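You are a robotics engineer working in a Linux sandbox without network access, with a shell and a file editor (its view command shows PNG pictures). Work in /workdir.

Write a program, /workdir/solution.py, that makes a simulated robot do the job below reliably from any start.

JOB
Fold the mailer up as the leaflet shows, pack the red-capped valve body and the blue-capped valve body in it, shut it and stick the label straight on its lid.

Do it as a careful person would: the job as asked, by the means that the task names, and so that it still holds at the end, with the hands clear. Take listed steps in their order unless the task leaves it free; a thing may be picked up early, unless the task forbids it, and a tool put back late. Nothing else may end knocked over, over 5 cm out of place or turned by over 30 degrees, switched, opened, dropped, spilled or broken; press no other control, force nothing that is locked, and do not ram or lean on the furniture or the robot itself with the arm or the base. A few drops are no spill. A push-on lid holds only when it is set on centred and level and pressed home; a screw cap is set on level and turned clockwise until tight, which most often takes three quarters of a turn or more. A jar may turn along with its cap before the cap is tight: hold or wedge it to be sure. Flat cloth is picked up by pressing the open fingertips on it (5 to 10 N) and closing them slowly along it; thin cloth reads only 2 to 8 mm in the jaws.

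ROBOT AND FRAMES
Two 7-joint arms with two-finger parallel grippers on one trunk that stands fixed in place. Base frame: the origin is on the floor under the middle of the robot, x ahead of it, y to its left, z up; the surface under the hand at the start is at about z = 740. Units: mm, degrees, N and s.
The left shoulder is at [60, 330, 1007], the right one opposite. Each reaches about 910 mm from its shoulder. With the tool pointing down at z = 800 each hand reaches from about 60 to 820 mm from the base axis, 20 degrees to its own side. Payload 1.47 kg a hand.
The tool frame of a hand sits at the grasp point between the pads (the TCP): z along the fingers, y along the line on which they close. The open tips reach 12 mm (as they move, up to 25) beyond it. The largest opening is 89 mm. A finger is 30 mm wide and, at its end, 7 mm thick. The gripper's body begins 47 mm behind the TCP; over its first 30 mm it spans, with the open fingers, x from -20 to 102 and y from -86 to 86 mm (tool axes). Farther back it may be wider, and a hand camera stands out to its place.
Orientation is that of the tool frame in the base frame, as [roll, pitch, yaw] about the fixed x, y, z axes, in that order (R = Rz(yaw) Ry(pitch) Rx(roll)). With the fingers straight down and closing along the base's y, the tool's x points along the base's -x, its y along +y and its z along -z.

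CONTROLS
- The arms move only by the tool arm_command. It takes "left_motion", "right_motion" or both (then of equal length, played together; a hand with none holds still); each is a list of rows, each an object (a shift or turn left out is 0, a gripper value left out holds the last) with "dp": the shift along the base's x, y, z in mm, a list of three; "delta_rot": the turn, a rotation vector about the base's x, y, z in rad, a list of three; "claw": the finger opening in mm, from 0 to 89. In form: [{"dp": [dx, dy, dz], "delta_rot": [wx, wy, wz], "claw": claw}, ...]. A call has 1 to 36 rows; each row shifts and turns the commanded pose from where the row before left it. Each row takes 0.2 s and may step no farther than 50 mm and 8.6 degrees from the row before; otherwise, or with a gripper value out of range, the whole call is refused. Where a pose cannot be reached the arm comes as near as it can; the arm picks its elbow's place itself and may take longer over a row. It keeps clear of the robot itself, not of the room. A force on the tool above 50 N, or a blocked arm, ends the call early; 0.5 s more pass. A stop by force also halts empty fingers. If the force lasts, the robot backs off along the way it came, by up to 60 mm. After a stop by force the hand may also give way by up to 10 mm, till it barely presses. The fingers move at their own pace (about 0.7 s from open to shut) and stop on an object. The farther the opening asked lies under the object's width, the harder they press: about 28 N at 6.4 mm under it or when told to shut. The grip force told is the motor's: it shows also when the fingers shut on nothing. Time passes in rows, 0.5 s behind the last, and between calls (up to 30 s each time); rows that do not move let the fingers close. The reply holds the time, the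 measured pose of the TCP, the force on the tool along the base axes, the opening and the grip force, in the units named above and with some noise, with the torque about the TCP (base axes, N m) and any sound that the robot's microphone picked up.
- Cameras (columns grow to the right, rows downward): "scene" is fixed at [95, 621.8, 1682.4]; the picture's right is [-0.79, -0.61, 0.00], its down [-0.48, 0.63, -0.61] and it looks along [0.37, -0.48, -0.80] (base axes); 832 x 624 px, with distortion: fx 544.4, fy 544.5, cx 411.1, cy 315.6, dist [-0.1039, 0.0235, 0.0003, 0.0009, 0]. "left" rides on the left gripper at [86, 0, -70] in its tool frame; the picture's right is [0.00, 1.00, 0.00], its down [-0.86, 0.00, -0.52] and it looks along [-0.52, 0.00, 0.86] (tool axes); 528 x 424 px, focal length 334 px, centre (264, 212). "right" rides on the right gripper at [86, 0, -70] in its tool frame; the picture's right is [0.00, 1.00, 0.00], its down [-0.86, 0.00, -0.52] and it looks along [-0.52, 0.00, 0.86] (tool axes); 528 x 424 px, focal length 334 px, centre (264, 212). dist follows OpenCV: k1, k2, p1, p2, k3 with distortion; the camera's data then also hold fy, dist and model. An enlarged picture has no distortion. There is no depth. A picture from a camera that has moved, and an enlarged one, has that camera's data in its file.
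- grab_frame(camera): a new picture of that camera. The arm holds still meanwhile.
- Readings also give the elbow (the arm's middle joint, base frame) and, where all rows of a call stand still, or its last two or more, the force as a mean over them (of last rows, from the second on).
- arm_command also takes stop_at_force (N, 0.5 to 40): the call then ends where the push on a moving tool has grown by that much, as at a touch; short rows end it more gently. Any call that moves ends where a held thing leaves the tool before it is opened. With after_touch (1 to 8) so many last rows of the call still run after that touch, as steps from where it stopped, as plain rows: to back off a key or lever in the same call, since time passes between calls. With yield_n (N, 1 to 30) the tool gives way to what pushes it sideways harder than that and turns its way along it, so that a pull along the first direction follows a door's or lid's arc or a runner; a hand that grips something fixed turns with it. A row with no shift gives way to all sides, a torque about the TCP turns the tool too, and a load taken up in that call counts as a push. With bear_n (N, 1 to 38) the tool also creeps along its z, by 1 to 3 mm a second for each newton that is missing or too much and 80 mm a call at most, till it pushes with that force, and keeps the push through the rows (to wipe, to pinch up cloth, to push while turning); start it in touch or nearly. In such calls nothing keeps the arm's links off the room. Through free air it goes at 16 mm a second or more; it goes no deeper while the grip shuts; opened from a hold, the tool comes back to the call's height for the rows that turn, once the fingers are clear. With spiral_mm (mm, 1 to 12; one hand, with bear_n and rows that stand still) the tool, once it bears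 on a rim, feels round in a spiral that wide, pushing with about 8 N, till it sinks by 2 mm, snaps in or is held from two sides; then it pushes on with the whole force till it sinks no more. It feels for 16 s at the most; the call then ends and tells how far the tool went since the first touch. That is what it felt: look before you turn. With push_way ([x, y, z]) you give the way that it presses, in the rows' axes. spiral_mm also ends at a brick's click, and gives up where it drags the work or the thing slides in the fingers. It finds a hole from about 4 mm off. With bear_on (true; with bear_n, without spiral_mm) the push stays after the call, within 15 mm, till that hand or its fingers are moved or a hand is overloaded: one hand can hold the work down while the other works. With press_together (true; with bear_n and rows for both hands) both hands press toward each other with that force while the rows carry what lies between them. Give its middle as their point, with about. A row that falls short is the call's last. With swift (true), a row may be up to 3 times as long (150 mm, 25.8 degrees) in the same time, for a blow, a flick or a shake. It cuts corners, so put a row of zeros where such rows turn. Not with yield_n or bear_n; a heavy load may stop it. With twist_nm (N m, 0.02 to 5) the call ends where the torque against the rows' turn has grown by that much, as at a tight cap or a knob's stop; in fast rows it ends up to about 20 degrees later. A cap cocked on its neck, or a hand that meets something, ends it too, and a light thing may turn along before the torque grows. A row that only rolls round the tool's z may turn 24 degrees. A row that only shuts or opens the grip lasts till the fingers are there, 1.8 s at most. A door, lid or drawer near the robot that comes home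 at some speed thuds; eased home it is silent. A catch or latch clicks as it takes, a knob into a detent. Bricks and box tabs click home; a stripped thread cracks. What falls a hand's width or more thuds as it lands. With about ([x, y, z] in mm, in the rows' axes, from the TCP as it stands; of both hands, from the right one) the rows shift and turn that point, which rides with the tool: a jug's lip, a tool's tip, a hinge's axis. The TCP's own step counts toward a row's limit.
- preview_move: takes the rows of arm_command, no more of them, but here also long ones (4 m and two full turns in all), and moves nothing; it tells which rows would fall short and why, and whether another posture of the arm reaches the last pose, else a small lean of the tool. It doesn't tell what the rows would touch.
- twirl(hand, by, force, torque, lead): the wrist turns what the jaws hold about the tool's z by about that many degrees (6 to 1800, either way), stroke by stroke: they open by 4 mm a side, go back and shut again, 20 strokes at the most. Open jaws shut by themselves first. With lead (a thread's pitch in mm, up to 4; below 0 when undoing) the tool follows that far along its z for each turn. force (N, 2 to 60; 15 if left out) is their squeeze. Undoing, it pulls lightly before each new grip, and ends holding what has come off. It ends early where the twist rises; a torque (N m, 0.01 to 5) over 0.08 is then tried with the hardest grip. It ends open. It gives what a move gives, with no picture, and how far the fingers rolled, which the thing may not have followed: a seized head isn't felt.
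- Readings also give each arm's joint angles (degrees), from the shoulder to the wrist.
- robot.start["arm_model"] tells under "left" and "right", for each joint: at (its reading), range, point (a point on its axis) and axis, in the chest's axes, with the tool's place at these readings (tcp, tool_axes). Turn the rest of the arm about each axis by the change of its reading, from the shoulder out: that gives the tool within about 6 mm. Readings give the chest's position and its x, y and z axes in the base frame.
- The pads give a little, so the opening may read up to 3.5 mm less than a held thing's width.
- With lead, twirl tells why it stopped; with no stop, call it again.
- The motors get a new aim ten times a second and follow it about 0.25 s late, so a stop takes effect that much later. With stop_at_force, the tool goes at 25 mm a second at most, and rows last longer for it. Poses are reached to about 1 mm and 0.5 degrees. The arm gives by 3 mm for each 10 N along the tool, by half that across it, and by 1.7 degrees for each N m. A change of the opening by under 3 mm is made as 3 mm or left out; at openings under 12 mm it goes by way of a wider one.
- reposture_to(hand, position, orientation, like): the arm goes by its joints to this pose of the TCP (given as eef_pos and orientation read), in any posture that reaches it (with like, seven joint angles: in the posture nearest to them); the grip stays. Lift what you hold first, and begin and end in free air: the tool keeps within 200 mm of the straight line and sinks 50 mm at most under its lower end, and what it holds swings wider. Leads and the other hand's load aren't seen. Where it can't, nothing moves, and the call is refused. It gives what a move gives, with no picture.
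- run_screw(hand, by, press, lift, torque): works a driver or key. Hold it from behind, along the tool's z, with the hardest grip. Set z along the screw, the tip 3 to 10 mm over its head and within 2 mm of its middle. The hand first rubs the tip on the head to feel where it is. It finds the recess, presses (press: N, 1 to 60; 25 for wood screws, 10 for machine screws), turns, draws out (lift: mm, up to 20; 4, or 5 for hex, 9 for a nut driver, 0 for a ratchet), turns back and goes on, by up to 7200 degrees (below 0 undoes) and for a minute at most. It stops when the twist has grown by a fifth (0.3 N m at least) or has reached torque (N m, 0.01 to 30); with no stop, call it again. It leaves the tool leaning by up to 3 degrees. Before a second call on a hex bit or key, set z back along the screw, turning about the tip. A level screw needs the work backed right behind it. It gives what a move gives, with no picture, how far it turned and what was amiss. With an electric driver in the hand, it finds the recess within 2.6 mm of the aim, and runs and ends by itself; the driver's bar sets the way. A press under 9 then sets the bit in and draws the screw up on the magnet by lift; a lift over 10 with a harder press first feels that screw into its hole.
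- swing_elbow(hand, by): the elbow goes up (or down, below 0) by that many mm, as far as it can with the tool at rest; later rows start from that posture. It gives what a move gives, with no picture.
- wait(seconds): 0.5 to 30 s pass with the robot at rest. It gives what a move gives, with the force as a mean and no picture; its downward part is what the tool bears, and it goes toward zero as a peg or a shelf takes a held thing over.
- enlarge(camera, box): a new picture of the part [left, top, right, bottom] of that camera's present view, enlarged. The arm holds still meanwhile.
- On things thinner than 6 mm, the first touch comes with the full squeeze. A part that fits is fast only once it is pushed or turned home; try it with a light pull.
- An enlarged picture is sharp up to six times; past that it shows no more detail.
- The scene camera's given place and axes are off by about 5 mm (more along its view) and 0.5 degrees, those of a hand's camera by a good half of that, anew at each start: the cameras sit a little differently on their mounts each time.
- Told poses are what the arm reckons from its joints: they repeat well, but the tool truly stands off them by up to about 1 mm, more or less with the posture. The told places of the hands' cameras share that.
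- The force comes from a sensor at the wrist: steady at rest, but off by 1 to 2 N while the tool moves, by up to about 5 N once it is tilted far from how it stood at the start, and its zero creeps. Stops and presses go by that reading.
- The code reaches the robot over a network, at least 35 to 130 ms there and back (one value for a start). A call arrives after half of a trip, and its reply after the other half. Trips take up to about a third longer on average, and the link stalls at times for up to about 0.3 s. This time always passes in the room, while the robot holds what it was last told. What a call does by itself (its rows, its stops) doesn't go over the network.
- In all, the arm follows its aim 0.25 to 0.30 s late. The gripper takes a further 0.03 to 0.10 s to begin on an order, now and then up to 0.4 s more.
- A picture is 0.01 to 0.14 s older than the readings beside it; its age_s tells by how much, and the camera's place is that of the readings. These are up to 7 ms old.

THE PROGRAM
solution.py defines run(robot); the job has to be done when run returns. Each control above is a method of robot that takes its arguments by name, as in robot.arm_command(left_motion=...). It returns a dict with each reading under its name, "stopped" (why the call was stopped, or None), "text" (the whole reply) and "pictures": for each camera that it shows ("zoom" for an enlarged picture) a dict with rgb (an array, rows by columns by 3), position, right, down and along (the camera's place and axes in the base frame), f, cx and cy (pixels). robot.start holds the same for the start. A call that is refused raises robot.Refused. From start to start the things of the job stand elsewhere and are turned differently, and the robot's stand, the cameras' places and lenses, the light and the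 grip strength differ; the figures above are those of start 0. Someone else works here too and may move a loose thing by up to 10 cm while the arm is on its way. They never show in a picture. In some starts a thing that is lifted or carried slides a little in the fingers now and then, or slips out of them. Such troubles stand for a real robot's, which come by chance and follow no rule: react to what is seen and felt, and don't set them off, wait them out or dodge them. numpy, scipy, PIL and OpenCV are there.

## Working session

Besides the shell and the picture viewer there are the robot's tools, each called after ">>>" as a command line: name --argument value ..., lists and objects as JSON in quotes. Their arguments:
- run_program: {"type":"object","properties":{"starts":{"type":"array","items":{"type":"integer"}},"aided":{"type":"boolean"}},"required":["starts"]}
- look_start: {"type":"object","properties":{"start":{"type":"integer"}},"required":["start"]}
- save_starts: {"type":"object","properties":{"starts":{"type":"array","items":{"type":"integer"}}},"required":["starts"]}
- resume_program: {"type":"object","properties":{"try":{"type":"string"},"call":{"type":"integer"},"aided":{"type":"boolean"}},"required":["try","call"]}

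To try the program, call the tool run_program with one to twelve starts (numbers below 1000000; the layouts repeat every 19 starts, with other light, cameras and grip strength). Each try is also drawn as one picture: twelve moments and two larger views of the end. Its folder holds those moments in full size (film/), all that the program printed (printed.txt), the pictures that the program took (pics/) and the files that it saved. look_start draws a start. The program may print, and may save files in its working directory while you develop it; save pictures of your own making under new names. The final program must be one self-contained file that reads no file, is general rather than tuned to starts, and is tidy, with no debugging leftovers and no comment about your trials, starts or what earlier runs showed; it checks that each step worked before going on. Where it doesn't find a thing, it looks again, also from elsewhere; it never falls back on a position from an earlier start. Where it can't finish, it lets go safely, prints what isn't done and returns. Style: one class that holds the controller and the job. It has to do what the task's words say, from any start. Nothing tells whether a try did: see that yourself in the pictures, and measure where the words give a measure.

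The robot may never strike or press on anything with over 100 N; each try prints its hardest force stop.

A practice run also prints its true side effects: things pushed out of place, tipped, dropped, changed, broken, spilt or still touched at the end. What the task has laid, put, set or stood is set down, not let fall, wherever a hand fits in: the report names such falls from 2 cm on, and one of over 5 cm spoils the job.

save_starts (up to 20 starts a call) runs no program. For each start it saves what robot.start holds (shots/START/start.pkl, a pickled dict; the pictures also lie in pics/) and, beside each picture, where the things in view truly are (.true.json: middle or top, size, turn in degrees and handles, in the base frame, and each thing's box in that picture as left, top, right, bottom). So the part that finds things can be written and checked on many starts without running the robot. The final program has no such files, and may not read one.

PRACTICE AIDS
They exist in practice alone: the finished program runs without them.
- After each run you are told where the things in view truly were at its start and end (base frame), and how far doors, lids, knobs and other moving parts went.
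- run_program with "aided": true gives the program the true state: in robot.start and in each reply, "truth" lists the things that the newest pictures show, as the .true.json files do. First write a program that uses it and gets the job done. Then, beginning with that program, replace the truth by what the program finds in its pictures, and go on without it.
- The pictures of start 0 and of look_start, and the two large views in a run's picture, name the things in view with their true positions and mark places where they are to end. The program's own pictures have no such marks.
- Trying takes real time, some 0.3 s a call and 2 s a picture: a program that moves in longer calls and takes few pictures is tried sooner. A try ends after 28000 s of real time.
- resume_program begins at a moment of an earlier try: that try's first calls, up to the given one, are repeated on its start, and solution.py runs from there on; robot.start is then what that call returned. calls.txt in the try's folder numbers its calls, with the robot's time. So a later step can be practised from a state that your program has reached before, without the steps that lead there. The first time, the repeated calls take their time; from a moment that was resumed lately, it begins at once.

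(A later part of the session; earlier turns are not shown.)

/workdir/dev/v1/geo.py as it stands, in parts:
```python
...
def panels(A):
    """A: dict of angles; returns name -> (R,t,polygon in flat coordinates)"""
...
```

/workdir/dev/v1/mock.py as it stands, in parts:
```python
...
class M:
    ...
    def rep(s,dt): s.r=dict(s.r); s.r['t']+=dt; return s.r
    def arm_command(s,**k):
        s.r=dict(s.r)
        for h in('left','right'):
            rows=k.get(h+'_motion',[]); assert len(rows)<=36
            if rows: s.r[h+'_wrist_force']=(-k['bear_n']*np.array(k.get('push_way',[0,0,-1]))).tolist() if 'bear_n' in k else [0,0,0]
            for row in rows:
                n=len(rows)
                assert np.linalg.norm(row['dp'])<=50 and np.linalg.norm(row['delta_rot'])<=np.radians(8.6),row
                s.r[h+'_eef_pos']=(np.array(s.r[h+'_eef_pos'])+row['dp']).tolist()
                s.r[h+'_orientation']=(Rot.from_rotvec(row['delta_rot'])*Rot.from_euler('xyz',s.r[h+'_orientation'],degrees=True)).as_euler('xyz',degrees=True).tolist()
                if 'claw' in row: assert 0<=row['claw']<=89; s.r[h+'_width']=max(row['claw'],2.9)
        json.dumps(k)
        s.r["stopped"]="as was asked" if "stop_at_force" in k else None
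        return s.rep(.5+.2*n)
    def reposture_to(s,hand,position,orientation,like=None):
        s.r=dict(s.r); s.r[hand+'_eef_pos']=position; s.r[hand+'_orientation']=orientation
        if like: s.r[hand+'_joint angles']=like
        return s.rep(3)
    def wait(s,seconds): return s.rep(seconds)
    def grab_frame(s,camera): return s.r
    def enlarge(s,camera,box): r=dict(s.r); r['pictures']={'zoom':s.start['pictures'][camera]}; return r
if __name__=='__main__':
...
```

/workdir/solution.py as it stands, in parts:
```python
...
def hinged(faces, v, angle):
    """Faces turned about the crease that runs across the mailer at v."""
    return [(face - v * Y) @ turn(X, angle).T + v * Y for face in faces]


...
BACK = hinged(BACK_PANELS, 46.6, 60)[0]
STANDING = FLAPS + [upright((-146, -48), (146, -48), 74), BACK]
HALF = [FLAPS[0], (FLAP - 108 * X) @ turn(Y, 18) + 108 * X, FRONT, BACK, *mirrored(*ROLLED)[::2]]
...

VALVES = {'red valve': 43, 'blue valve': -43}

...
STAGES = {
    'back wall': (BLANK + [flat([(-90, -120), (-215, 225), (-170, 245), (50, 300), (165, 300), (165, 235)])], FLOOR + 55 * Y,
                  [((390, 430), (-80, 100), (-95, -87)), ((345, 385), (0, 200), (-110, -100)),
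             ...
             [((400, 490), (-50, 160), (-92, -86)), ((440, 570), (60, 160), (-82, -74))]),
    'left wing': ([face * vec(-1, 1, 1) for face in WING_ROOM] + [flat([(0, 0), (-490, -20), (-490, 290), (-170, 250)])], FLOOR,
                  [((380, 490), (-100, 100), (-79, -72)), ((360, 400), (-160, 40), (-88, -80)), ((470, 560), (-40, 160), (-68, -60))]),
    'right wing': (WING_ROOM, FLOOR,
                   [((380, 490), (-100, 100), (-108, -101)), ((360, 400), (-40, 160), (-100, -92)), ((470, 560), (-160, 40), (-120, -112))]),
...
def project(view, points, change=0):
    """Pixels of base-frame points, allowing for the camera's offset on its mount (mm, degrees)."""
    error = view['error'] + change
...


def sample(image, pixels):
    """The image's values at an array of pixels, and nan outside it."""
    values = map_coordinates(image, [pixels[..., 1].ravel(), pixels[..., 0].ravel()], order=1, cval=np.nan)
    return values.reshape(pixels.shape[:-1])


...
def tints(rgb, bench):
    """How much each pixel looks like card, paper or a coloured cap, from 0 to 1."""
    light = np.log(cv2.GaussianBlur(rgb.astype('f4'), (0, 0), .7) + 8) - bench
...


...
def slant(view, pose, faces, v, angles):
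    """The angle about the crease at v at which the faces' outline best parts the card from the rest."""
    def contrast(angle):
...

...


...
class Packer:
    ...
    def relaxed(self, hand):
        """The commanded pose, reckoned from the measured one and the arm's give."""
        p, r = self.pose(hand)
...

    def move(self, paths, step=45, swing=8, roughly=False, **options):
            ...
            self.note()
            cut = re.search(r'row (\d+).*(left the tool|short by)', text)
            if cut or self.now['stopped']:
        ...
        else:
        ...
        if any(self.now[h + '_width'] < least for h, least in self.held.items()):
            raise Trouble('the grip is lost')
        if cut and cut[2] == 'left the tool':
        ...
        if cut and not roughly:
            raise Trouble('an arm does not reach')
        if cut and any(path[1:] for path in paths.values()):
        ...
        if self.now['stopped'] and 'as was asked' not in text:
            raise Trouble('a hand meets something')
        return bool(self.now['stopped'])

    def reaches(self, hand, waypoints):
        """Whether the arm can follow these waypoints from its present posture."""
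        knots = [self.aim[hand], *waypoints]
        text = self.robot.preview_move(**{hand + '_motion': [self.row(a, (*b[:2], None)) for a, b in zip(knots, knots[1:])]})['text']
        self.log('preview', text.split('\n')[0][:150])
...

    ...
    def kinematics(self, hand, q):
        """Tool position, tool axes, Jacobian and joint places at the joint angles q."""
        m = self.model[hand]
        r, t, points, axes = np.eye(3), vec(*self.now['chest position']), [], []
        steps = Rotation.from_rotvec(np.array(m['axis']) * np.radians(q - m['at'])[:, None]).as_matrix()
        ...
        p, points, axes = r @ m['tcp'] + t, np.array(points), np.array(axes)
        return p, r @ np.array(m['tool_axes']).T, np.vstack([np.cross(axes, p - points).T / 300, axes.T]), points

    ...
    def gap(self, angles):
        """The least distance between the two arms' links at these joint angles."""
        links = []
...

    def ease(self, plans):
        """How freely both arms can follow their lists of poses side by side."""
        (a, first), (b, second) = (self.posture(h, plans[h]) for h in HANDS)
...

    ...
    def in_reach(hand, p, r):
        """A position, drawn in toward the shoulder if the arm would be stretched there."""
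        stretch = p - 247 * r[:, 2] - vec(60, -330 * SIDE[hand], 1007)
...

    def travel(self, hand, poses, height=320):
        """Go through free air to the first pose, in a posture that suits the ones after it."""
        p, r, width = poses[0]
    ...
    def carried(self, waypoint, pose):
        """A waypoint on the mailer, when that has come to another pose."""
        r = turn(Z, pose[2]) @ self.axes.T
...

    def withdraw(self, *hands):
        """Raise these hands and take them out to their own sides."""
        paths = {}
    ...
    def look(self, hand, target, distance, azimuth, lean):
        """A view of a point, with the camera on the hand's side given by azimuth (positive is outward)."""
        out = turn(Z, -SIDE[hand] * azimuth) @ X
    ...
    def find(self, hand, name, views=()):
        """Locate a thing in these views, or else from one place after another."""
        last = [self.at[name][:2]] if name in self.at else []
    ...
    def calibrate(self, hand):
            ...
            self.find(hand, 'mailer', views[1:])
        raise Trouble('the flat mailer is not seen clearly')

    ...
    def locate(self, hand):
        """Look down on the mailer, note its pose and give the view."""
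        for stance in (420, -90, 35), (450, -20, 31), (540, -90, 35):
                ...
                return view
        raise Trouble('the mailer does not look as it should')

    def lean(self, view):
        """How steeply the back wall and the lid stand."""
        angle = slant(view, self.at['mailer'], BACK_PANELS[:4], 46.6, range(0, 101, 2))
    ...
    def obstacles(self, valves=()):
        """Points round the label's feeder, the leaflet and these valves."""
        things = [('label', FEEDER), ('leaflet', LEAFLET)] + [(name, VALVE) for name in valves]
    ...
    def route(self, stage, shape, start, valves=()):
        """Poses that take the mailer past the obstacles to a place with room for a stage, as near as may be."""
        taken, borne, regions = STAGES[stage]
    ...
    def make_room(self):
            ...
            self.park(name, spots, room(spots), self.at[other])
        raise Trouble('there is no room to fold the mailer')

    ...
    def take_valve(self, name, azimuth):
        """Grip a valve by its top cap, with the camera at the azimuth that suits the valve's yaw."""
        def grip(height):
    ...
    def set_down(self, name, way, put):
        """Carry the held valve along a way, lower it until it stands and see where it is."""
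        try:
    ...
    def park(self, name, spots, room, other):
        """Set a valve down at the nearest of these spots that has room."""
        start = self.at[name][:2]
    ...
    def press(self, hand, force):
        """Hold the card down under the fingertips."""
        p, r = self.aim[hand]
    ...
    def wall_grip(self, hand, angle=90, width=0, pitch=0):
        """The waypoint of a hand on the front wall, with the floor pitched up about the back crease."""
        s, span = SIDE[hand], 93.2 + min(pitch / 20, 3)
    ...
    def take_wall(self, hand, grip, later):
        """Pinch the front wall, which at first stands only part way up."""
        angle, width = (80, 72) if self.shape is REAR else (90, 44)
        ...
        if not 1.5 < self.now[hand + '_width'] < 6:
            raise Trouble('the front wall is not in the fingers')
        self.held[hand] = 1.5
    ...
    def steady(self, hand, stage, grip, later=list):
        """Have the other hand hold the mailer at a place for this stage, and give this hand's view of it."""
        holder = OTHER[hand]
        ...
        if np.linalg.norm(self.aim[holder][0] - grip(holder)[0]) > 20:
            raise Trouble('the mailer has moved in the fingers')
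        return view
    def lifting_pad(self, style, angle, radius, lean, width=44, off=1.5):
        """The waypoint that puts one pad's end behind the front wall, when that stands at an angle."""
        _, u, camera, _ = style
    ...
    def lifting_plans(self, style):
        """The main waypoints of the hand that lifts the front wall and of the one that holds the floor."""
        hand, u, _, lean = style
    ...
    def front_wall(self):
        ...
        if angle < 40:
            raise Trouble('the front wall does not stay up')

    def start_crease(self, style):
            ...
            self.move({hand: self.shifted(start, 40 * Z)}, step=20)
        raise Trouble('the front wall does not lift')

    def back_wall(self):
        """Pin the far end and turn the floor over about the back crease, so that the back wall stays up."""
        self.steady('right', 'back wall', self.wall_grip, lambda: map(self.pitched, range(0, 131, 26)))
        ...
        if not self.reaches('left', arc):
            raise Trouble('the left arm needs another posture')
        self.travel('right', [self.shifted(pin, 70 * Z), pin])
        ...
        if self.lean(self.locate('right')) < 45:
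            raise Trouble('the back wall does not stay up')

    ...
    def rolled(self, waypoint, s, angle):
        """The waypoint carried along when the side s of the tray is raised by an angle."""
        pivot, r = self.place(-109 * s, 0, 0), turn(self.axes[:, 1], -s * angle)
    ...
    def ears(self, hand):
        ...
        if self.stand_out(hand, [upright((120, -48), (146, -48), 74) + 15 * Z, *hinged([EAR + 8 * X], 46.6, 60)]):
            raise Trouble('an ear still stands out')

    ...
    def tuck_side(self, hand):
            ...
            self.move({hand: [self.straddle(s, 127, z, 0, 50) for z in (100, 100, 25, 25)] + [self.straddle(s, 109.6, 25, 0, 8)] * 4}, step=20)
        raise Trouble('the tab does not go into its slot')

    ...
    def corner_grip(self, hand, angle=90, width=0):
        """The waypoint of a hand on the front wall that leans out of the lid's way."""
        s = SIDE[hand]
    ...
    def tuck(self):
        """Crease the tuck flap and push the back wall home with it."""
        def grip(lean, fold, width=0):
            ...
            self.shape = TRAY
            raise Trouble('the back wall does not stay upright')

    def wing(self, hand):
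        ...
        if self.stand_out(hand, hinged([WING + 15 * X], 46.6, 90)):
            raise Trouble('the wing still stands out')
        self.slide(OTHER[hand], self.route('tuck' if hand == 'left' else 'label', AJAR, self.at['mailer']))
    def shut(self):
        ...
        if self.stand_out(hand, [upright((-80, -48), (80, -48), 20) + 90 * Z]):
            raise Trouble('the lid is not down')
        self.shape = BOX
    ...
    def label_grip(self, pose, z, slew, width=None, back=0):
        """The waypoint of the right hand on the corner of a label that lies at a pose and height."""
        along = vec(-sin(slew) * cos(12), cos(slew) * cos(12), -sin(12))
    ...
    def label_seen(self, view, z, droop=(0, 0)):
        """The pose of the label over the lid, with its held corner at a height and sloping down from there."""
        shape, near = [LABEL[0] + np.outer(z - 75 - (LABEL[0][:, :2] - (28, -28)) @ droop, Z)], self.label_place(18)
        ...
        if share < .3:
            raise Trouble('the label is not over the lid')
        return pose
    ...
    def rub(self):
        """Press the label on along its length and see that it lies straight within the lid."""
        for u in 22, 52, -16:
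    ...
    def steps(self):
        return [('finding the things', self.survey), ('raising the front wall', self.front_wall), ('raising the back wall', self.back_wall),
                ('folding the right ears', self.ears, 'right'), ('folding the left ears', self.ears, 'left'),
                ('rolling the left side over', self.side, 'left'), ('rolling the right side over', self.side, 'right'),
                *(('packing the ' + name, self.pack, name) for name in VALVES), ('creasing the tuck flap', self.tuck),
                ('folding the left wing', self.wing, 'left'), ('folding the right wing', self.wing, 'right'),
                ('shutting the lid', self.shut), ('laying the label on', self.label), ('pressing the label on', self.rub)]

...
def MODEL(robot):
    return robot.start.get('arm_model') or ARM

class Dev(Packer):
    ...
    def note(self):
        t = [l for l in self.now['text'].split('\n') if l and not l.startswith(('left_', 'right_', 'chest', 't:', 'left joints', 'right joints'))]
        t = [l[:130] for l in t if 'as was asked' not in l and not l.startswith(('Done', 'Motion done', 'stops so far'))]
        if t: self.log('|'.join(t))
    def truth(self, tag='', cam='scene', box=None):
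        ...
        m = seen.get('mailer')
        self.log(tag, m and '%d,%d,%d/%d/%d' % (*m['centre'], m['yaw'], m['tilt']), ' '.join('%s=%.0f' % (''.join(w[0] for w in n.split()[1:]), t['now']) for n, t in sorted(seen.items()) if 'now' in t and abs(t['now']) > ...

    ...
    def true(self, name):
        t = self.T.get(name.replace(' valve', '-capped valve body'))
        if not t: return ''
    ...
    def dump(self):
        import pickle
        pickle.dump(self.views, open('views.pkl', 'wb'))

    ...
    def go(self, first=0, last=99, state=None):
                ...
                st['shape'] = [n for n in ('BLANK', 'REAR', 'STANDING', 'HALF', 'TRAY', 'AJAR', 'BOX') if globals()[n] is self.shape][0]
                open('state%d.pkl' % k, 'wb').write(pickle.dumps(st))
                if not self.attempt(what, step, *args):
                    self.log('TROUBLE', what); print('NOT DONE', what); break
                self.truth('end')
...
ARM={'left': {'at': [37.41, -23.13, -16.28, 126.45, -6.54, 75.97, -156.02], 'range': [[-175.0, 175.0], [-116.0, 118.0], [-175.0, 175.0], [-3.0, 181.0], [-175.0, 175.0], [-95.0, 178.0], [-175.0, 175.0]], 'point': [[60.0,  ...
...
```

```bash
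mkdir -p /workdir/dev/v2 && cd /workdir/dev && cp head.py vision.py arms.py see.py fold.py lid.py label.py devtail.py v2/ 
cat > head.py <<'P'
"""Fold the mailer, pack the two valve bodies in it, shut it and label it.

Things are found by fitting their outlines to the hand cameras' pictures. The work is laid out in the mailer's own
frame: u to its right, v toward its lid and z up from the bench, in mm. A pose on the bench is (x, y, yaw), and a
waypoint of a hand is (position, axes, opening), where None keeps a value as it is.
"""
import math
import re

import cv2
import numpy as np
from scipy.ndimage import map_coordinates
from scipy.spatial.transform import Rotation

HANDS = ('left', 'right')
SIDE = {'left': -1, 'right': 1}
OTHER = {'left': 'right', 'right': 'left'}
OPEN = 89.0
TABLE = 740.0
STILL = (None, None, None)
X, Y, Z = np.eye(3)
Trouble = RuntimeError


# -------------------------------------------------------------------- geometry

def vec(*values):
    return np.array(values, float)


def unit(v):
    return np.asarray(v, float) / np.linalg.norm(v)


def sin(deg):
    return math.sin(math.radians(deg))


def cos(deg):
    return math.cos(math.radians(deg))


def wrap(angle, middle=0, period=360):
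    return (angle - middle + period / 2) % period - period / 2 + middle


def turn(axis, deg):
    return Rotation.from_rotvec(unit(axis) * math.radians(deg)).as_matrix()


def rotation(start, end):
    """The rotation vector that takes one set of axes to another."""
    return Rotation.from_matrix(end @ start.T).as_rotvec()


def frame(z, x):
    """Tool axes with the fingers along z and the camera on the side of x."""
    z = unit(z)
    x = unit(np.asarray(x, float) - z * np.dot(z, x))
    return np.column_stack([x, np.cross(z, x), z])


def reach(width):
    """How far the fingertips stand beyond the TCP at this opening."""
    return math.sqrt(55 ** 2 - (width / 2 - 9) ** 2) - 29.9


def shifted(waypoint, by):
    return waypoint[0] + by, *waypoint[1:]


def backed(waypoint, by):
    """A waypoint drawn back along the fingers."""
    return shifted(waypoint, -by * waypoint[1][:, 2])


def lattice(ranges, steps):
    """Evenly spaced poses or places within the ranges."""
    lines = [np.linspace(a, b, math.ceil((b - a) / step) + 1) for (a, b), step in zip(ranges, steps)]
    return np.stack(np.meshgrid(*lines), -1).reshape(-1, len(lines))


def posed(points, poses):
    """Points of a shape in the base frame, for one pose or an array of them."""
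    x, y, yaw = np.moveaxis(np.asarray(poses, float)[..., None], -2, 0)
    c, s = np.cos(np.radians(yaw)), np.sin(np.radians(yaw))
    u, v, z = points.T
    return np.stack([x + c * u - s * v, y + s * u + c * v, TABLE + z + 0 * x], -1)


def outline(shape, spacing):
    """Points along the faces' edges, with the way along each edge and the way out of its face."""
    points, along, out = [], [], []
    for face in shape:
        ends = np.roll(face, -1, 0)
        normal = unit(np.cross(face, ends).sum(0))
        for a, b in zip(face, ends):
            n = max(1, round(np.linalg.norm(b - a) / spacing))
            points += [a + (b - a) * (k + .5) / n for k in range(n)]
            along += [unit(b - a)] * n
            out += [np.cross(unit(b - a), normal)] * n
    return np.array(points), np.array(along), np.array(out)


def clearance(shape, poses, points):
    """How far each base-frame point lies outside the shape's plan, for each of its poses."""
    plan = np.zeros((300, 300), 'u1')
    for face in shape:
        cv2.fillPoly(plan, [np.rint(face[:, :2] / 5 + 150).astype('i4')], 1)
    room = 5 * (cv2.distanceTransform(1 - plan, cv2.DIST_L2, 5) - cv2.distanceTransform(plan, cv2.DIST_L2, 5))
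    poses = np.reshape(poses, (-1, 1, 3))
    local = ((points[:, :2] - poses[..., :2]) @ (1, 1j)) * np.exp(-1j * np.radians(poses[..., 2]))
    return np.nan_to_num(sample(room, np.stack([local.real, local.imag], -1) / 5 + 150), nan=300)


P
cat > vision.py <<'P'
# -------------------------------------------------------------------- shapes, as lists of flat faces

def flat(corners, z=2.5):
    return np.array([(u, v, z) for u, v in corners], float)


def oblong(u0, u1, v0, v1, z=2.5):
    return flat([(u0, v0), (u1, v0), (u1, v1), (u0, v1)], z)


def upright(a, b, top):
    return vec((*a, 0), (*b, 0), (*b, top), (*a, top))


def disc(radius, z):
    return flat([(radius * cos(a), radius * sin(a)) for a in range(0, 360, 20)], z)


def mirrored(*faces):
    return [face * vec(s, 1, 1) for face in faces for s in (-1, 1)]


def hinged(faces, v, angle):
    """Faces turned about the crease that runs across the mailer at v."""
    return [(face - v * Y) @ turn(X, angle).T + v * Y for face in faces]


# The mailer's panels. The front and back creases lie at v = -CREASE and v = CREASE.
CREASE = 46.6
FLOOR = oblong(-108, 108, -CREASE, CREASE)
FLAP = flat([(108, -47.5), (183.5, -47.5), (190, -43.5), (262, -40.5),
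             (262, 40.5), (190, 43.5), (183.5, 47.5), (108, 47.5)])
EAR = flat([(104, 49.7), (146.2, 49.7), (146.2, 103.7), (121, 118.7), (104, 118.7)])
WING = flat([(96, 122.5), (112, 126), (129, 134), (146, 146), (162, 161), (162, 173), (153, 182), (96, 202)])
COVER = flat([(-96.5, 121), (96.5, 121), (96.5, 209.5), (91.5, 209.5), (91.5, 258), (85, 272), (71, 277),
              (-71, 277), (-85, 272), (-91.5, 258), (-91.5, 209.5), (-96.5, 209.5)])
BACK_PANELS = [oblong(-104.7, 104.7, 46, 121.4), COVER, *mirrored(WING, EAR)]
FRONT_PANELS = [oblong(-104.7, 104.7, -120.7, -46), *mirrored(EAR * vec(1, -1, 1))]
FLAPS = [FLOOR, *mirrored(FLAP)]
FRONT = upright((-105, -48), (105, -48), 74)
BACK = hinged(BACK_PANELS, CREASE, 60)[0]
ROLLED = mirrored(upright((111, -47.5), (111, 47.5), 76), oblong(99.5, 111, -44, 44, 77))
WALLS = [FLOOR, FRONT, *ROLLED, upright((-105, 48), (105, 48), 77)]

# How the mailer looks, from flat to shut.
BLANK = FLAPS + BACK_PANELS + FRONT_PANELS
REAR = FLAPS + BACK_PANELS
STANDING = FLAPS + [upright((-146, -48), (146, -48), 74), BACK]
HALF = [FLOOR, (FLAP - 108 * X) @ turn(Y, 18) + 108 * X, FRONT, BACK, *ROLLED[::2]]
TRAY = [FLOOR, FRONT, BACK, *ROLLED]
AJAR = WALLS + hinged([oblong(-96.5, 96.5, 121, 209.5)] + hinged([COVER[3:-1]], 209.5, 51), CREASE, 88)
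BOX = WALLS + [oblong(-104.7, 104.7, -44, 48, 77)]

# The other things: a valve's four caps, the label on its feeder, the leaflet on its stand.
VALVE = [disc(15, 54), disc(15, 44), oblong(-12, 12, -39, -27, 15), *mirrored(oblong(27, 39, -12, 12, 15))]
LABEL = [oblong(-50, 50, -35, 35, 75)]
FEEDER = [oblong(-60, 60, -35, 107, 75)]
LEAFLET = [vec((-210, 0, 0), (210, 0, 0), (210, 96, 265), (-210, 96, 265))]

# Where along the mailer each valve and the label go.
VALVES = {'red valve': 43, 'blue valve': -43}
LABEL_U = 20

# Each thing's tint, shape and search step, and the lowest and highest pose at which it is sought.
THINGS = {'mailer': ('card', BLANK, 20, (200, -350, -180), (800, 350, 180)),
          'red valve': ('red', VALVE, 6, (180, -250, -180), (850, 650, 180)),
          'blue valve': ('blue', VALVE, 6, (180, -250, -180), (850, 650, 180)),
          'label': ('paper', LABEL, 8, (200, -650, -180), (850, -50, 0)),
          'leaflet': ('paper', LEAFLET, 16, (500, 200, -125), (1000, 600, -55))}

# For each stage: the room that card and hands take, the points that the bench has to bear,
# and the ranges of x, y and yaw in which the arms can do it.
FEET = flat([(-108, -40), (108, -40)])
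FRONT_ROOM = BLANK + [oblong(-110, 110, -260, 25)]
WING_ROOM = [flat([(0, -100), (205, -65), (310, 100), (310, 270), (0, 170)]),
             flat([(0, 110), (-205, -30), (-205, -65), (0, -100)])]
STAGES = {
    'back wall': (
        BLANK + [flat([(-90, -120), (-215, 225), (-170, 245), (50, 300), (165, 300), (165, 235)])], FEET + 55 * Y,
        [((390, 430), (-80, 100), (-95, -87)), ((345, 385), (0, 200), (-110, -100)),
         ((340, 420), (-160, -110), (-90, -80)), ((430, 450), (-60, 0), (-89, -85))]),
    'sides': (
        mirrored(flat([(0, -110), (300, -105), (300, 80), (190, 125), (0, 150)])), FEET,
        [((430, 560), (-150, 180), (-96, -84))]),
    'tuck': (
        [flat([(205, -65), (205, -30), (90, 160), (-250, 185), (-315, -35), (0, -115)])], FEET,
        [((400, 490), (-50, 160), (-92, -86)), ((440, 570), (60, 160), (-82, -74))]),
    'left wing': (
        mirrored(*WING_ROOM)[::2] + [flat([(0, 0), (-490, -20), (-490, 290), (-170, 250)])], FEET,
        [((380, 490), (-100, 100), (-79, -72)), ((360, 400), (-160, 40), (-88, -80)),
         ((470, 560), (-40, 160), (-68, -60))]),
    'right wing': (
        WING_ROOM, FEET,
        [((380, 490), (-100, 100), (-108, -101)), ((360, 400), (-40, 160), (-100, -92)),
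         ((470, 560), (-160, 40), (-120, -112))]),
    'label': (
        [flat([(-110, -50), (170, -170), (260, -130), (230, -40), (110, 50), (-110, 50)])], FEET,
        [((460, 540), (-60, 120), (-88, -80))])}


# -------------------------------------------------------------------- pictures

# A hand camera's place and line of sight, in tool axes.
EYE, SIGHT = vec(86, 0, -70), vec(-sin(31.1), 0, cos(31.1))


def project(view, points, change=0):
    """Pixels of base-frame points, allowing for the camera's offset on its mount (mm, degrees)."""
    error = view['error'] + change
    tilt = Rotation.from_rotvec(np.radians(error[3:])).as_matrix()
    d = ((points - view['position']) @ view['axes'] - error[:3]) @ tilt
    return view['f'] * d[..., :2] / np.maximum(d[..., 2:], 1) + view['centre']


def sample(image, pixels):
    """The image's values at an array of pixels, and nan outside it."""
    values = map_coordinates(image, [pixels[..., 1].ravel(), pixels[..., 0].ravel()], order=1, cval=np.nan)
    return values.reshape(pixels.shape[:-1])


def bench_colour(rgb):
    """The logarithm of the bench's colour, from a picture that mostly shows the bench."""
    light = np.log(rgb.reshape(-1, 3)[::7] + np.float32(8))
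    light = light[light.mean(1) > np.percentile(light.mean(1), 25)]
    warmth = light[:, 0] - light[:, 2]
    return np.median(light[warmth <= np.median(warmth)], 0)


def tints(rgb, bench):
    """How much each pixel looks like card, paper or a coloured cap, from 0 to 1."""
    light = np.log(cv2.GaussianBlur(rgb.astype('f4'), (0, 0), .7) + 8) - bench
    r, g, b = np.moveaxis(light, 2, 0)
    pale = cv2.morphologyEx(light.min(2), cv2.MORPH_CLOSE, np.ones((5, 5)))
    levels = {'card': np.minimum(r - b - .28, .6 - r + g), 'red': r - g - .5, 'blue': b - r - .45,
              'paper': pale - np.median(pale) - .33}
    return {name: np.clip(.5 + level / .2, 0, 1) for name, level in levels.items()}


def search(views, tint, shape, step, low, high):
    """The pose between low and high at which the shape's outline best parts the tint from the rest, or None."""
    def seen(points):
        return sum(np.nan_to_num(sample(v[tint], project(v, points)), nan=.5) - .5 for v in views)

    span = max(np.abs(face[:, :2]).max() for face in shape)
    steps = vec(step, step, math.degrees(step / span) * 1.5)
    poses = lattice(zip(low, high), steps)
    poses = poses[seen(posed(np.array([face.mean(0) for face in shape]), poses)).mean(1) > 0]
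    if not len(poses):
        return None
    points, _, out = outline(shape, span / 4)
    around = lattice([(-1, 1)] * 3, [.5] * 3)
    for k in 1, .5, .25:
        scores = [(seen(posed(points - k * step * out, part)) - seen(posed(points + k * step * out, part))).sum(1)
                  for part in np.array_split(poses, len(poses) // 2000 + 1)]
        best = poses[np.concatenate(scores).argmax()]
        poses = best + around * steps * k
    return best


def edges(view, tint, shape, pose, within, error):
    """The silhouette's points, their normals in the picture, and the tint's edge beside each (nan if none)."""
    points, along, out = outline(shape, 5)
    at, ahead, beyond = (project(view, posed(p, pose), error) for p in (points, points + along, points + out))
    normals = (ahead - at) @ vec((0, 1), (-1, 0))
    normals *= (np.sign(((beyond - at) * normals).sum(1)) / np.linalg.norm(normals, axis=1))[:, None]
    covered = np.zeros(view[tint].shape, 'f4')
    for face in shape:
        cv2.fillPoly(covered, [np.rint(16 * project(view, posed(face, pose), error)).astype('i4')], 1, shift=4)
    free = np.max([sample(covered, at + k * normals) for k in (2, within + 1)], 0) < .5
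    free &= (points[:, 2] < 100) | (tint != 'card')  # The upright lid sways, so it only counts for what it hides.
    points, at, normals = points[free], at[free], normals[free]
    offsets = np.arange(-within, within + .1, .5)
    across = sample(view[tint], at[:, None] + offsets[:, None] * normals[:, None])
    crisp = (across[:, 0] > .7) & (across[:, -1] < .3)
    shift = np.where(crisp, across.mean(1) * (2 * within + .5) - within - .25, np.nan)
    return points, normals, at + normals * shift[:, None]


def fit(views, tint, shape, pose, calibrate=False):
    """Settle a shape on the tint's edges. Gives its pose, the share of it that matches, and the camera's offset."""
    def misses(s):
        return s[3] + np.concatenate([((project(v, posed(p, s[:3]), s[4:]) - edge) * n).sum(1)
                                      for v, (p, n, edge) in zip(views, found)])

    state = start = np.r_[pose, np.zeros(7)]
    doubts = np.r_[50, 50, 20, .5, np.maximum(1e-3, calibrate * vec(3, 3, 5, .3, .3, 0))]
    for within in 9, 9, 6, 4, 3, 3:
        found = [edges(v, tint, shape, state[:3], within, state[4:]) for v in views]
        for _ in range(2):
            miss = misses(state)
            slopes = np.nan_to_num([(misses(state + d) - miss) * 100 for d in np.eye(10) / 100])
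            weights = np.nan_to_num(.2 / (1 + (3 * miss / within) ** 2))
            state = state - np.linalg.solve(slopes * weights @ slopes.T + np.diag(doubts ** -2.),
                                            slopes * weights @ np.nan_to_num(miss) + (state - start) / doubts ** 2)
    return state[:3], (np.abs(misses(state)) < 2).sum() / max(len(miss), 12), state[4:]


def detect(views, tint, shape, step, low, high, least=.35):
    """The pose of a shape between low and high, or None if less than this share of its outline shows."""
    pose = search(views, tint, shape, step, low, high)
    if pose is None:
        return None
    pose, share, _ = fit(views, tint, shape, pose)
    return pose if share > least else None


def slant(view, pose, faces, v, angles):
    """The angle about the crease at v at which the faces' outline best parts the card from the rest."""
    def contrast(angle):
        points, _, out = outline(hinged(faces, v, angle), 8)
        inner, outer = (sample(view['card'], project(view, posed(points + k * out, pose))) for k in (-4, 4))
        return np.nansum(inner - outer)

    return abs(max(angles, key=contrast))


def bench_edge(views):
    """The x of the bench's front edge, where the colour changes all along a line in both hands' views."""
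    xs, ys = np.arange(205, 540, 2), np.arange(100, 560, 6)
    steps = []
    for view, hand in zip(views, HANDS):
        pixels = project(view, np.stack(np.broadcast_arrays(xs[:, None], -SIDE[hand] * ys, TABLE), -1))
        light = np.stack([sample(np.log(c + 8.), pixels) for c in np.moveaxis(view['rgb'], 2, 0)], -1)
        steps.append(np.nanmedian(light[5:] - light[:-5], 1) @ vec((.3, 2), (.3, 0), (.3, -2)))
    steps = np.linalg.norm(steps, axis=2).mean(0)
    return xs[steps.argmax()] + 5 if steps.max() > .06 else xs[0]


P
cat > arms.py <<'P'
class Packer:
    """The controller of both arms, and the job."""

    def __init__(self, robot):
        self.robot = robot
        self.model = robot.start['arm_model']
        self.now = robot.start                              # the newest readings
        self.heard = ''                                     # the replies since the last tab clicked home
        self.aim = {h: self.relaxed(h) for h in HANDS}      # each hand's commanded position and axes
        self.held = {}                                      # the opening under which a hand has lost what it holds
        self.depth = dict.fromkeys(HANDS, 44.0)             # how high on the front wall each hand has it
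        self.mount = {h: np.zeros(6) for h in HANDS}        # each camera's offset on its mount
        self.bench = {}                                     # the bench's colour in each camera
        self.edge = None                                    # the x of the bench's front edge
        self.at = {}                                        # the poses of the things found
        self.origin = self.axes = None                      # the mailer's frame
        self.shape = BLANK                                  # how the mailer looks now
        self.loose = list(VALVES)                           # the valves still to be packed
        self.slew = None                                    # the right hand's angle to the label, while it has that

    # ---------------------------------------------------------------- moving

    def pose(self, hand):
        return (vec(*self.now[hand + '_eef_pos']),
                Rotation.from_euler('xyz', self.now[hand + '_orientation'], degrees=True).as_matrix())

    def force(self, hand):
        return vec(*self.now[hand + '_wrist_force'])

    def width(self, hand):
        return self.now[hand + '_width']

    def relaxed(self, hand):
        """The commanded pose, reckoned from the measured one and the arm's give."""
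        p, r = self.pose(hand)
        f = r.T @ self.force(hand)
        if np.linalg.norm(f) < 2:
            return p, r
        give = Rotation.from_rotvec(-math.radians(1.7) * vec(*self.now[hand + '_moment']))
        return p - r @ (f * vec(.15, .15, .3)), give.as_matrix() @ r

    @staticmethod
    def rows(knots):
        return [{'dp': (q - p).tolist(), 'delta_rot': rotation(r, s).tolist(),
                 **({} if width is None else {'claw': float(width)})}
                for (p, r, _), (q, s, width) in zip(knots, knots[1:])]

    def subdivide(self, paths, step, swing):
        """The hands' paths from their aims on, cut into equally many rows of at most step mm and swing degrees."""
        knots = {h: [(*self.aim[h], None)] for h in paths}
        for i in range(max(map(len, paths.values()))):
            legs = {}
            for h, path in paths.items():
                (p0, r0, _), (p, r, width) = knots[h][-1], path[min(i, len(path) - 1)]
                legs[h] = p0, r0, 0 * p0 if p is None else p - p0, 0 * p0 if r is None else rotation(r0, r), width
            n = max(1, *(math.ceil(max(np.linalg.norm(d) / step, np.degrees(np.linalg.norm(w)) / swing) - 1e-6)
                         for _, _, d, w, _ in legs.values()))
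            for h, (p0, r0, d, w, width) in legs.items():
                knots[h] += [(p0 + d * k, Rotation.from_rotvec(w * k).as_matrix() @ r0, width)
                             for k in np.arange(1, n + 1) / n]
        return knots

    def move(self, paths, step=45, swing=8, roughly=False, **options):
        """Play each hand's waypoints (roughly: skip those out of reach). Tells whether a wanted touch ended it."""
        paths = {h: p if isinstance(p, list) else [p] for h, p in paths.items()}
        for h in paths:
            p, r = self.relaxed(h)
            if np.linalg.norm(p - self.aim[h][0]) > 4 or np.linalg.norm(rotation(self.aim[h][1], r)) > .06:
                self.aim[h] = p, r
        knots = self.subdivide(paths, step, swing)
        count = max(map(len, knots.values())) - 1
        for first in range(0, count, 36):
            motions = {h + '_motion': self.rows(k[first:first + 37]) for h, k in knots.items()}
            self.now = self.robot.arm_command(**motions, **options)
            self.heard += self.now['text']
            cut = re.search(r'row (\d+).*(left the tool|short by)', self.now['text'])
            if cut or self.now['stopped']:
                self.aim = {h: self.relaxed(h) for h in HANDS}
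                break
        else:
            self.aim.update({h: self.relaxed(h) if options else knots[h][-1][:2] for h in paths})
        if any(self.width(h) < least for h, least in self.held.items()):
            raise Trouble('the grip is lost')
        if cut and cut[2] == 'left the tool':  # Card that slides off a pad ends a call too, so play the rest.
            rest = {h: k[min(first + int(cut[1]), count):] for h, k in knots.items()}
            return self.move(rest, min(step + 1, 49), min(swing + .1, 8.5), roughly, **options)
        if cut and not roughly:
            raise Trouble('an arm does not reach')
        if cut and any(path[1:] for path in paths.values()):
            return self.move({h: path[1:] or path for h, path in paths.items()}, step, swing, roughly)
        if self.now['stopped'] and 'as was asked' not in self.now['text']:
            raise Trouble('a hand meets something')
        return bool(self.now['stopped'])

    def wait(self, seconds):
        self.now = self.robot.wait(seconds=seconds)

    def reaches(self, hand, waypoints):
        """Whether the arm can follow these waypoints from its present posture."""
        rows = self.rows([(p, r, None) for p, r, *_ in (self.aim[hand], *waypoints)])
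        return 'short by' not in self.robot.preview_move(**{hand + '_motion': rows})['text']

    @staticmethod
    def in_reach(hand, p, r):
        """A position, drawn in toward the shoulder if the arm would be stretched there."""
        stretch = p - 247 * r[:, 2] - vec(60, -330 * SIDE[hand], 1007)
        return p - unit(stretch * (1, 1, 0)) * 1.2 * max(0, np.linalg.norm(stretch) - 660)

    def lifted(self, hand, height):
        """The hand's aim, raised to at least this height over the bench."""
        p, r = self.aim[hand]
        p = vec(*p[:2], max(p[2], TABLE + height))
        return self.in_reach(hand, p, r) if height > 200 else p, r, None

    def withdraw(self, *hands):
        """Raise these hands and take them out to their own sides."""
        paths = {}
        for h in hands:
            p, r, _ = up = self.lifted(h, 320)
            aside = vec(np.clip(p[0], 400, 450), -SIDE[h] * max(300, -SIDE[h] * p[1]), p[2])
            paths[h] = [self.lifted(h, 190), up, (aside, r, None)]
        self.move(paths, roughly=True)

    def travel(self, hand, poses):
        """Go through free air to the first pose, in a posture that suits the ones after it."""
        p, r, _ = poses[0]
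        over = self.in_reach(hand, vec(*p[:2], max(p[2], TABLE + 320)), r)
        q = self.posture(hand, [(over, r)] + poses)[1][0]
        if self.aim[hand][0][2] < TABLE + 315:
            self.move({hand: [self.lifted(hand, 190), self.lifted(hand, 320)]}, roughly=True)
        higher = self.lifted(hand, 390)
        aside = vec(430, -260 * SIDE[hand], higher[0][2]), frame(-Z, X), vec(25, 0, 0, 120, 0, 60, 25)
        for detour in None, higher, (over + 70 * Z, r, q), aside:
            if detour:
                self.swing(hand, *detour)
            if self.swing(hand, over, r, q):
                self.move({hand: poses[0]}, roughly=True)
                return
        raise Trouble(f'the {hand} arm finds no way')

    def swing(self, hand, p, r, q):
        """Go by the joints to a pose, in a posture like q. Tells whether the robot found a way."""
        like = self.now[hand + '_joint angles'] if q is None else q.tolist()
        orientation = Rotation.from_matrix(r).as_euler('xyz', degrees=True).tolist()
        try:
            self.now = self.robot.reposture_to(hand=hand, position=p.tolist(), orientation=orientation, like=like)
        except self.robot.Refused:
            return False
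        self.aim[hand] = self.relaxed(hand) if self.now['stopped'] else (p, r)
        return not self.now['stopped']

    # ---------------------------------------------------------------- choosing postures

    def kinematics(self, hand, q):
        """Tool position, tool axes, Jacobian and joint places at the joint angles q."""
        m = self.model[hand]
        r, t, points, axes = np.eye(3), vec(*self.now['chest position']), [], []
        steps = Rotation.from_rotvec(np.array(m['axis']) * np.radians(q - m['at'])[:, None]).as_matrix()
        for point, axis, step in zip(np.array(m['point']), m['axis'], steps):
            points.append(r @ point + t)
            axes.append(r @ axis)
            t = t + r @ (point - step @ point)
            r = r @ step
        p, points, axes = r @ m['tcp'] + t, np.array(points), np.array(axes)
        return p, r @ np.array(m['tool_axes']).T, np.vstack([np.cross(axes, p - points).T / 300, axes.T]), points

    def solve(self, hand, q, p, r, rounds):
        """Joint angles near q that reach a pose and keep off the limits, and the error left in mm."""
        low, high = np.array(self.model[hand]['range']).T
        for i in range(rounds):
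            at, axes, jacobian, _ = self.kinematics(hand, q)
            error = np.r_[(p - at) / 300, rotation(axes, r)]
            inverse = jacobian.T @ np.linalg.inv(jacobian @ jacobian.T + 2e-3 * np.eye(6))
            strain = q * vec(0, 0, 1, 0, .3, 0, 0) + 60 * ((2 * q - low - high) / (high - low)) ** 9
            pull = -.15 * strain * (i < rounds - 5)
            dq = np.degrees(inverse @ error) + pull - inverse @ jacobian @ pull
            q = np.clip(q + dq / max(1, np.abs(dq).max() / 25), low, high)
        return q, 300 * np.linalg.norm(error)

    def posture(self, hand, poses):
        """A score and the joint angles for the freest way in which the arm can follow these poses."""
        low, high = np.array(self.model[hand]['range']).T
        now, options = vec(*self.now[hand + '_joint angles']), []
        for q in [now] + [vec(30, 20, 0, 110, bend, 60, roll) for bend in (-60, 60) for roll in (-130, 0, 130)]:
            path, miss = [], 0
            for pose in poses:
                q, error = self.solve(hand, q, *pose[:2], 12 if path else 30)
                path.append(q)
                miss = max(miss, error)
            room = min(25, np.minimum(path - low, high - path).min())
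            elbow = min(self.kinematics(hand, angles)[3][3, 2] for angles in path)
            awkward = max(0, TABLE + 400 - elbow) / 3 + np.abs(path[0] - now).max() / 60 + 15 * (path[0][5] < 0)
            options.append((room - 3 * miss - awkward, path))
        return max(options, key=lambda option: option[0])

    def gap(self, left, right):
        """The least distance between the two arms' links at these joint angles."""
        links = []
        for hand, q in zip(HANDS, (left, right)):
            p, r, _, joints = self.kinematics(hand, q)
            knots = [joints[0], joints[3], joints[5], p - 247 * r[:, 2], p - 150 * r[:, 2]]
            links.append(np.vstack([np.linspace(a, b, 8) for a, b in zip(knots, knots[1:])]))
        return np.linalg.norm(links[0][:, None] - links[1], axis=2).min()

    def ease(self, plans):
        """How freely both arms can follow their lists of poses side by side."""
        (a, left), (b, right) = (self.posture(h, plans[h]) for h in HANDS)
        return min(a, b, (min(self.gap(p, q) for p in left[1:] for q in right[1:]) - 140) / 2)

    # ---------------------------------------------------------------- the mailer's frame

    def lay(self, pose):
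        """Take a pose as the mailer's."""
        self.at['mailer'] = vec(*pose[:2], wrap(pose[2], -90))
        self.origin, self.axes = vec(*pose[:2], TABLE), turn(Z, pose[2])

    def place(self, u, v, z):
        return self.origin + self.axes @ vec(u, v, z)

    def local(self, p):
        return self.axes.T @ (p - self.origin)

    def carried(self, waypoint, pose):
        """A waypoint on the mailer, when that has come to another pose."""
        r = turn(Z, pose[2]) @ self.axes.T
        return vec(*pose[:2], TABLE) + r @ (waypoint[0] - self.origin), r @ waypoint[1], None

    def tool(self, point, along, camera, width=0.0, pad=0):
        """The waypoint that puts the fingertips' middle, or the end of pad -1 or 1, at a point of this frame."""
        r = self.axes @ frame(along, camera)
        return self.place(*point) - r @ vec(0, pad * width / 2, reach(width) - 1.5 * abs(pad)), r, width
P
cat > see.py <<'P'

    # ---------------------------------------------------------------- looking

    def view(self, hand):
        picture = self.robot.grab_frame(camera=hand)['pictures'][hand]
        rgb = picture['rgb']
        if hand not in self.bench:
            self.bench[hand] = bench_colour(rgb)
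        return dict(tints(rgb, self.bench[hand]), rgb=rgb, error=self.mount[hand], f=picture['f'],
                    position=vec(*picture['position']), centre=vec(picture['cx'], picture['cy']),
                    axes=np.column_stack([picture[k] for k in ('right', 'down', 'along')]))

    def look(self, hand, target, distance, azimuth, lean):
        """A view of a point, with the camera on the hand's side given by azimuth (positive is outward)."""
        out = turn(Z, -SIDE[hand] * azimuth) @ X
        r = frame(out * sin(lean) - Z * cos(lean), out)
        self.travel(hand, [(target - r @ (EYE + distance * SIGHT), r, OPEN)])
        return self.view(hand)

    def spot(self, name, views, near=None):
        """Note where the views show a thing, anywhere or near a pose. Tells whether they do."""
        tint, shape, step, low, high = THINGS[name]
        if near is not None:
            low, high = np.r_[near[:2] - 130, low[2]], np.r_[near[:2] + 130, high[2]]
        pose = detect(views, tint, shape, step, low, high)
        if pose is not None:
            self.at[name] = pose
        return pose is not None

    def find(self, hand, name, views=()):
        """Locate a thing in these views, or else from one place after another."""
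        if views and self.spot(name, views):
            return
        spots = [self.at[name][:2]] if name in self.at else []
        spots += [(x, -SIDE[hand] * y) for x, y in ((520, 150), (380, 400), (640, 400), (380, 0), (640, 0))]
        for (x, y), azimuth in zip(spots, (-80, 0) * 3):
            if self.spot(name, [self.look(hand, vec(x, y, TABLE), 480, azimuth, 35)]):
                return
        raise Trouble(f'the {name} is not to be seen')

    def survey(self):
        """Find everything on the bench."""
        views = {h: [self.look(h, vec(480, -330 * SIDE[h], TABLE), 540, 90, 25)] for h in HANDS}
        self.edge = bench_edge(views['left'] + views['right'])
        self.find('right', 'mailer', views['left'] + views['right'])
        for hand in HANDS:
            self.calibrate(hand)
            views[hand].append(self.look(hand, vec(620, -330 * SIDE[hand], TABLE), 560, -20, 45))
        self.find('right', 'label', views['right'])
        for name in VALVES:
            self.find('left', name, views['left'])
        self.spot('leaflet', views['left'])

    def calibrate(self, hand):
        """Learn how a camera sits on its mount from two opposite views of the flat mailer."""
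        for _ in range(3):
            self.lay(self.at['mailer'])
            views = [self.look(hand, self.place(0, 50, 0), 400, *stance) for stance in ((90, 10), (-90, 35))]
            pose, share, error = fit(views, 'card', BLANK, self.at['mailer'], calibrate=True)
            if share > .65:
                self.mount[hand] += error
                self.lay(pose)
                return
            self.find(hand, 'mailer', views[1:])
        raise Trouble('the flat mailer is not seen clearly')

    def matches(self, *views):
        """Correct the mailer's pose by these views. Tells whether they show it about there."""
        pose, share, _ = fit(views, 'card', self.shape, self.at['mailer'])
        if share > .35:
            self.lay(pose)
        return share > .35

    def locate(self, hand):
        """Look down on the mailer, note its pose and give the view."""
        span = vec(130, 130, 40)
        for stance in (420, -90, 35), (450, -20, 31), (540, -90, 35):
            view = self.look(hand, self.place(70 * SIDE[hand], 10, 0), *stance)
            if self.matches(view):
                return view
            pose = detect([view], 'card', self.shape, 10, self.at['mailer'] - span, self.at['mailer'] + span)
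            if pose is not None:
                self.lay(pose)
                return view
        raise Trouble('the mailer does not look as it should')

    def lean(self, view):
        """How steeply the back wall and the lid stand."""
        return slant(view, self.at['mailer'], BACK_PANELS[:4], CREASE, range(0, 101, 2))

    def stands_out(self, hand, faces):
        """Whether card still shows at one of these faces, which are given for the right side."""
        s = SIDE[hand]
        view = self.look(hand, self.place(130 * s, 130, 0), 420, -90, 35)
        probes = [posed((face + face.mean(0)) / 2 * (s, 1, 1), self.at['mailer']) for face in faces]
        return any(np.nan_to_num(sample(view['card'], project(view, p))).mean() > .7 for p in probes)

    # ---------------------------------------------------------------- making room

    def obstacles(self, valves=()):
        """Points round the label's feeder, the leaflet and these valves."""
        things = [('label', FEEDER), ('leaflet', LEAFLET)] + [(name, VALVE) for name in valves]
        return np.vstack([posed(outline(shape, 15)[0], self.at[name]) for name, shape in things if name in self.at])

    def route(self, stage, shape, start, valves=()):
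        """Poses that take the mailer past the obstacles to a place with room for a stage, as near as may be."""
        taken, feet, regions = STAGES[stage]
        obstacles = self.obstacles(valves)
        poses = np.vstack([lattice(region, (12, 12, 3)) for region in regions])
        if any(all(a - 4 <= p <= b + 4 for p, (a, b) in zip(start, region)) for region in regions):
            poses = np.vstack([poses, start])
        borne = posed(feet, poses)[..., 0].min(1) - self.edge
        room = np.minimum(clearance(taken, poses, obstacles).min(1), 2 * borne + 25)
        far = np.abs(poses - start) @ (1, 1, 4)
        goal = poses[np.argmax(np.minimum(room, 40) + np.minimum(room, 20) - far / 25 - 15 * (far > 0))]
        detours = lattice([(-120, 120), (-120, 120), (-.5, .5)], (30, 30, .25))
        detours *= vec(1, 1, goal[2] - start[2]) * (goal != start).any()
        vias = (start + goal) / 2 + detours
        ways = np.hstack([np.linspace(a, b, 9, axis=1)[:, 1:] for a, b in ((start, vias), (vias, goal))])
        room = clearance(shape, ways, obstacles).min(1).reshape(len(vias), -1)
        strain = np.maximum(0, 20 - room).sum(1) + np.maximum(0, self.edge + 5 - ways[..., 0]).sum(1)
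        return ways[np.argmin(strain + np.abs(detours) @ (.1, .1, .2))]

    def make_room(self):
        """Move the valves out of the way of the folding."""
        def room(points):
            return np.min([clearance(shape, poses, points).min(0) for shape, poses in taken], 0)

        way = self.route('back wall', REAR, self.at['mailer'])
        onward = self.route('sides', STANDING, way[-1])
        taken = [(FRONT_ROOM, self.at['mailer']), (REAR, way), (FLAPS, onward),
                 (STAGES['back wall'][0], way[-1]), (STAGES['sides'][0], onward[-1])]
        spots = lattice([(max(self.edge + 70, 300), 720), (100, 540)], (10, 10))
        for _ in range(6):
            rooms = {name: room(self.at[name][None])[0] for name in VALVES}
            name, other = sorted(rooms, key=rooms.get)
            if rooms[name] > 60:
                return
            self.park(name, spots, room(spots), self.at[other])
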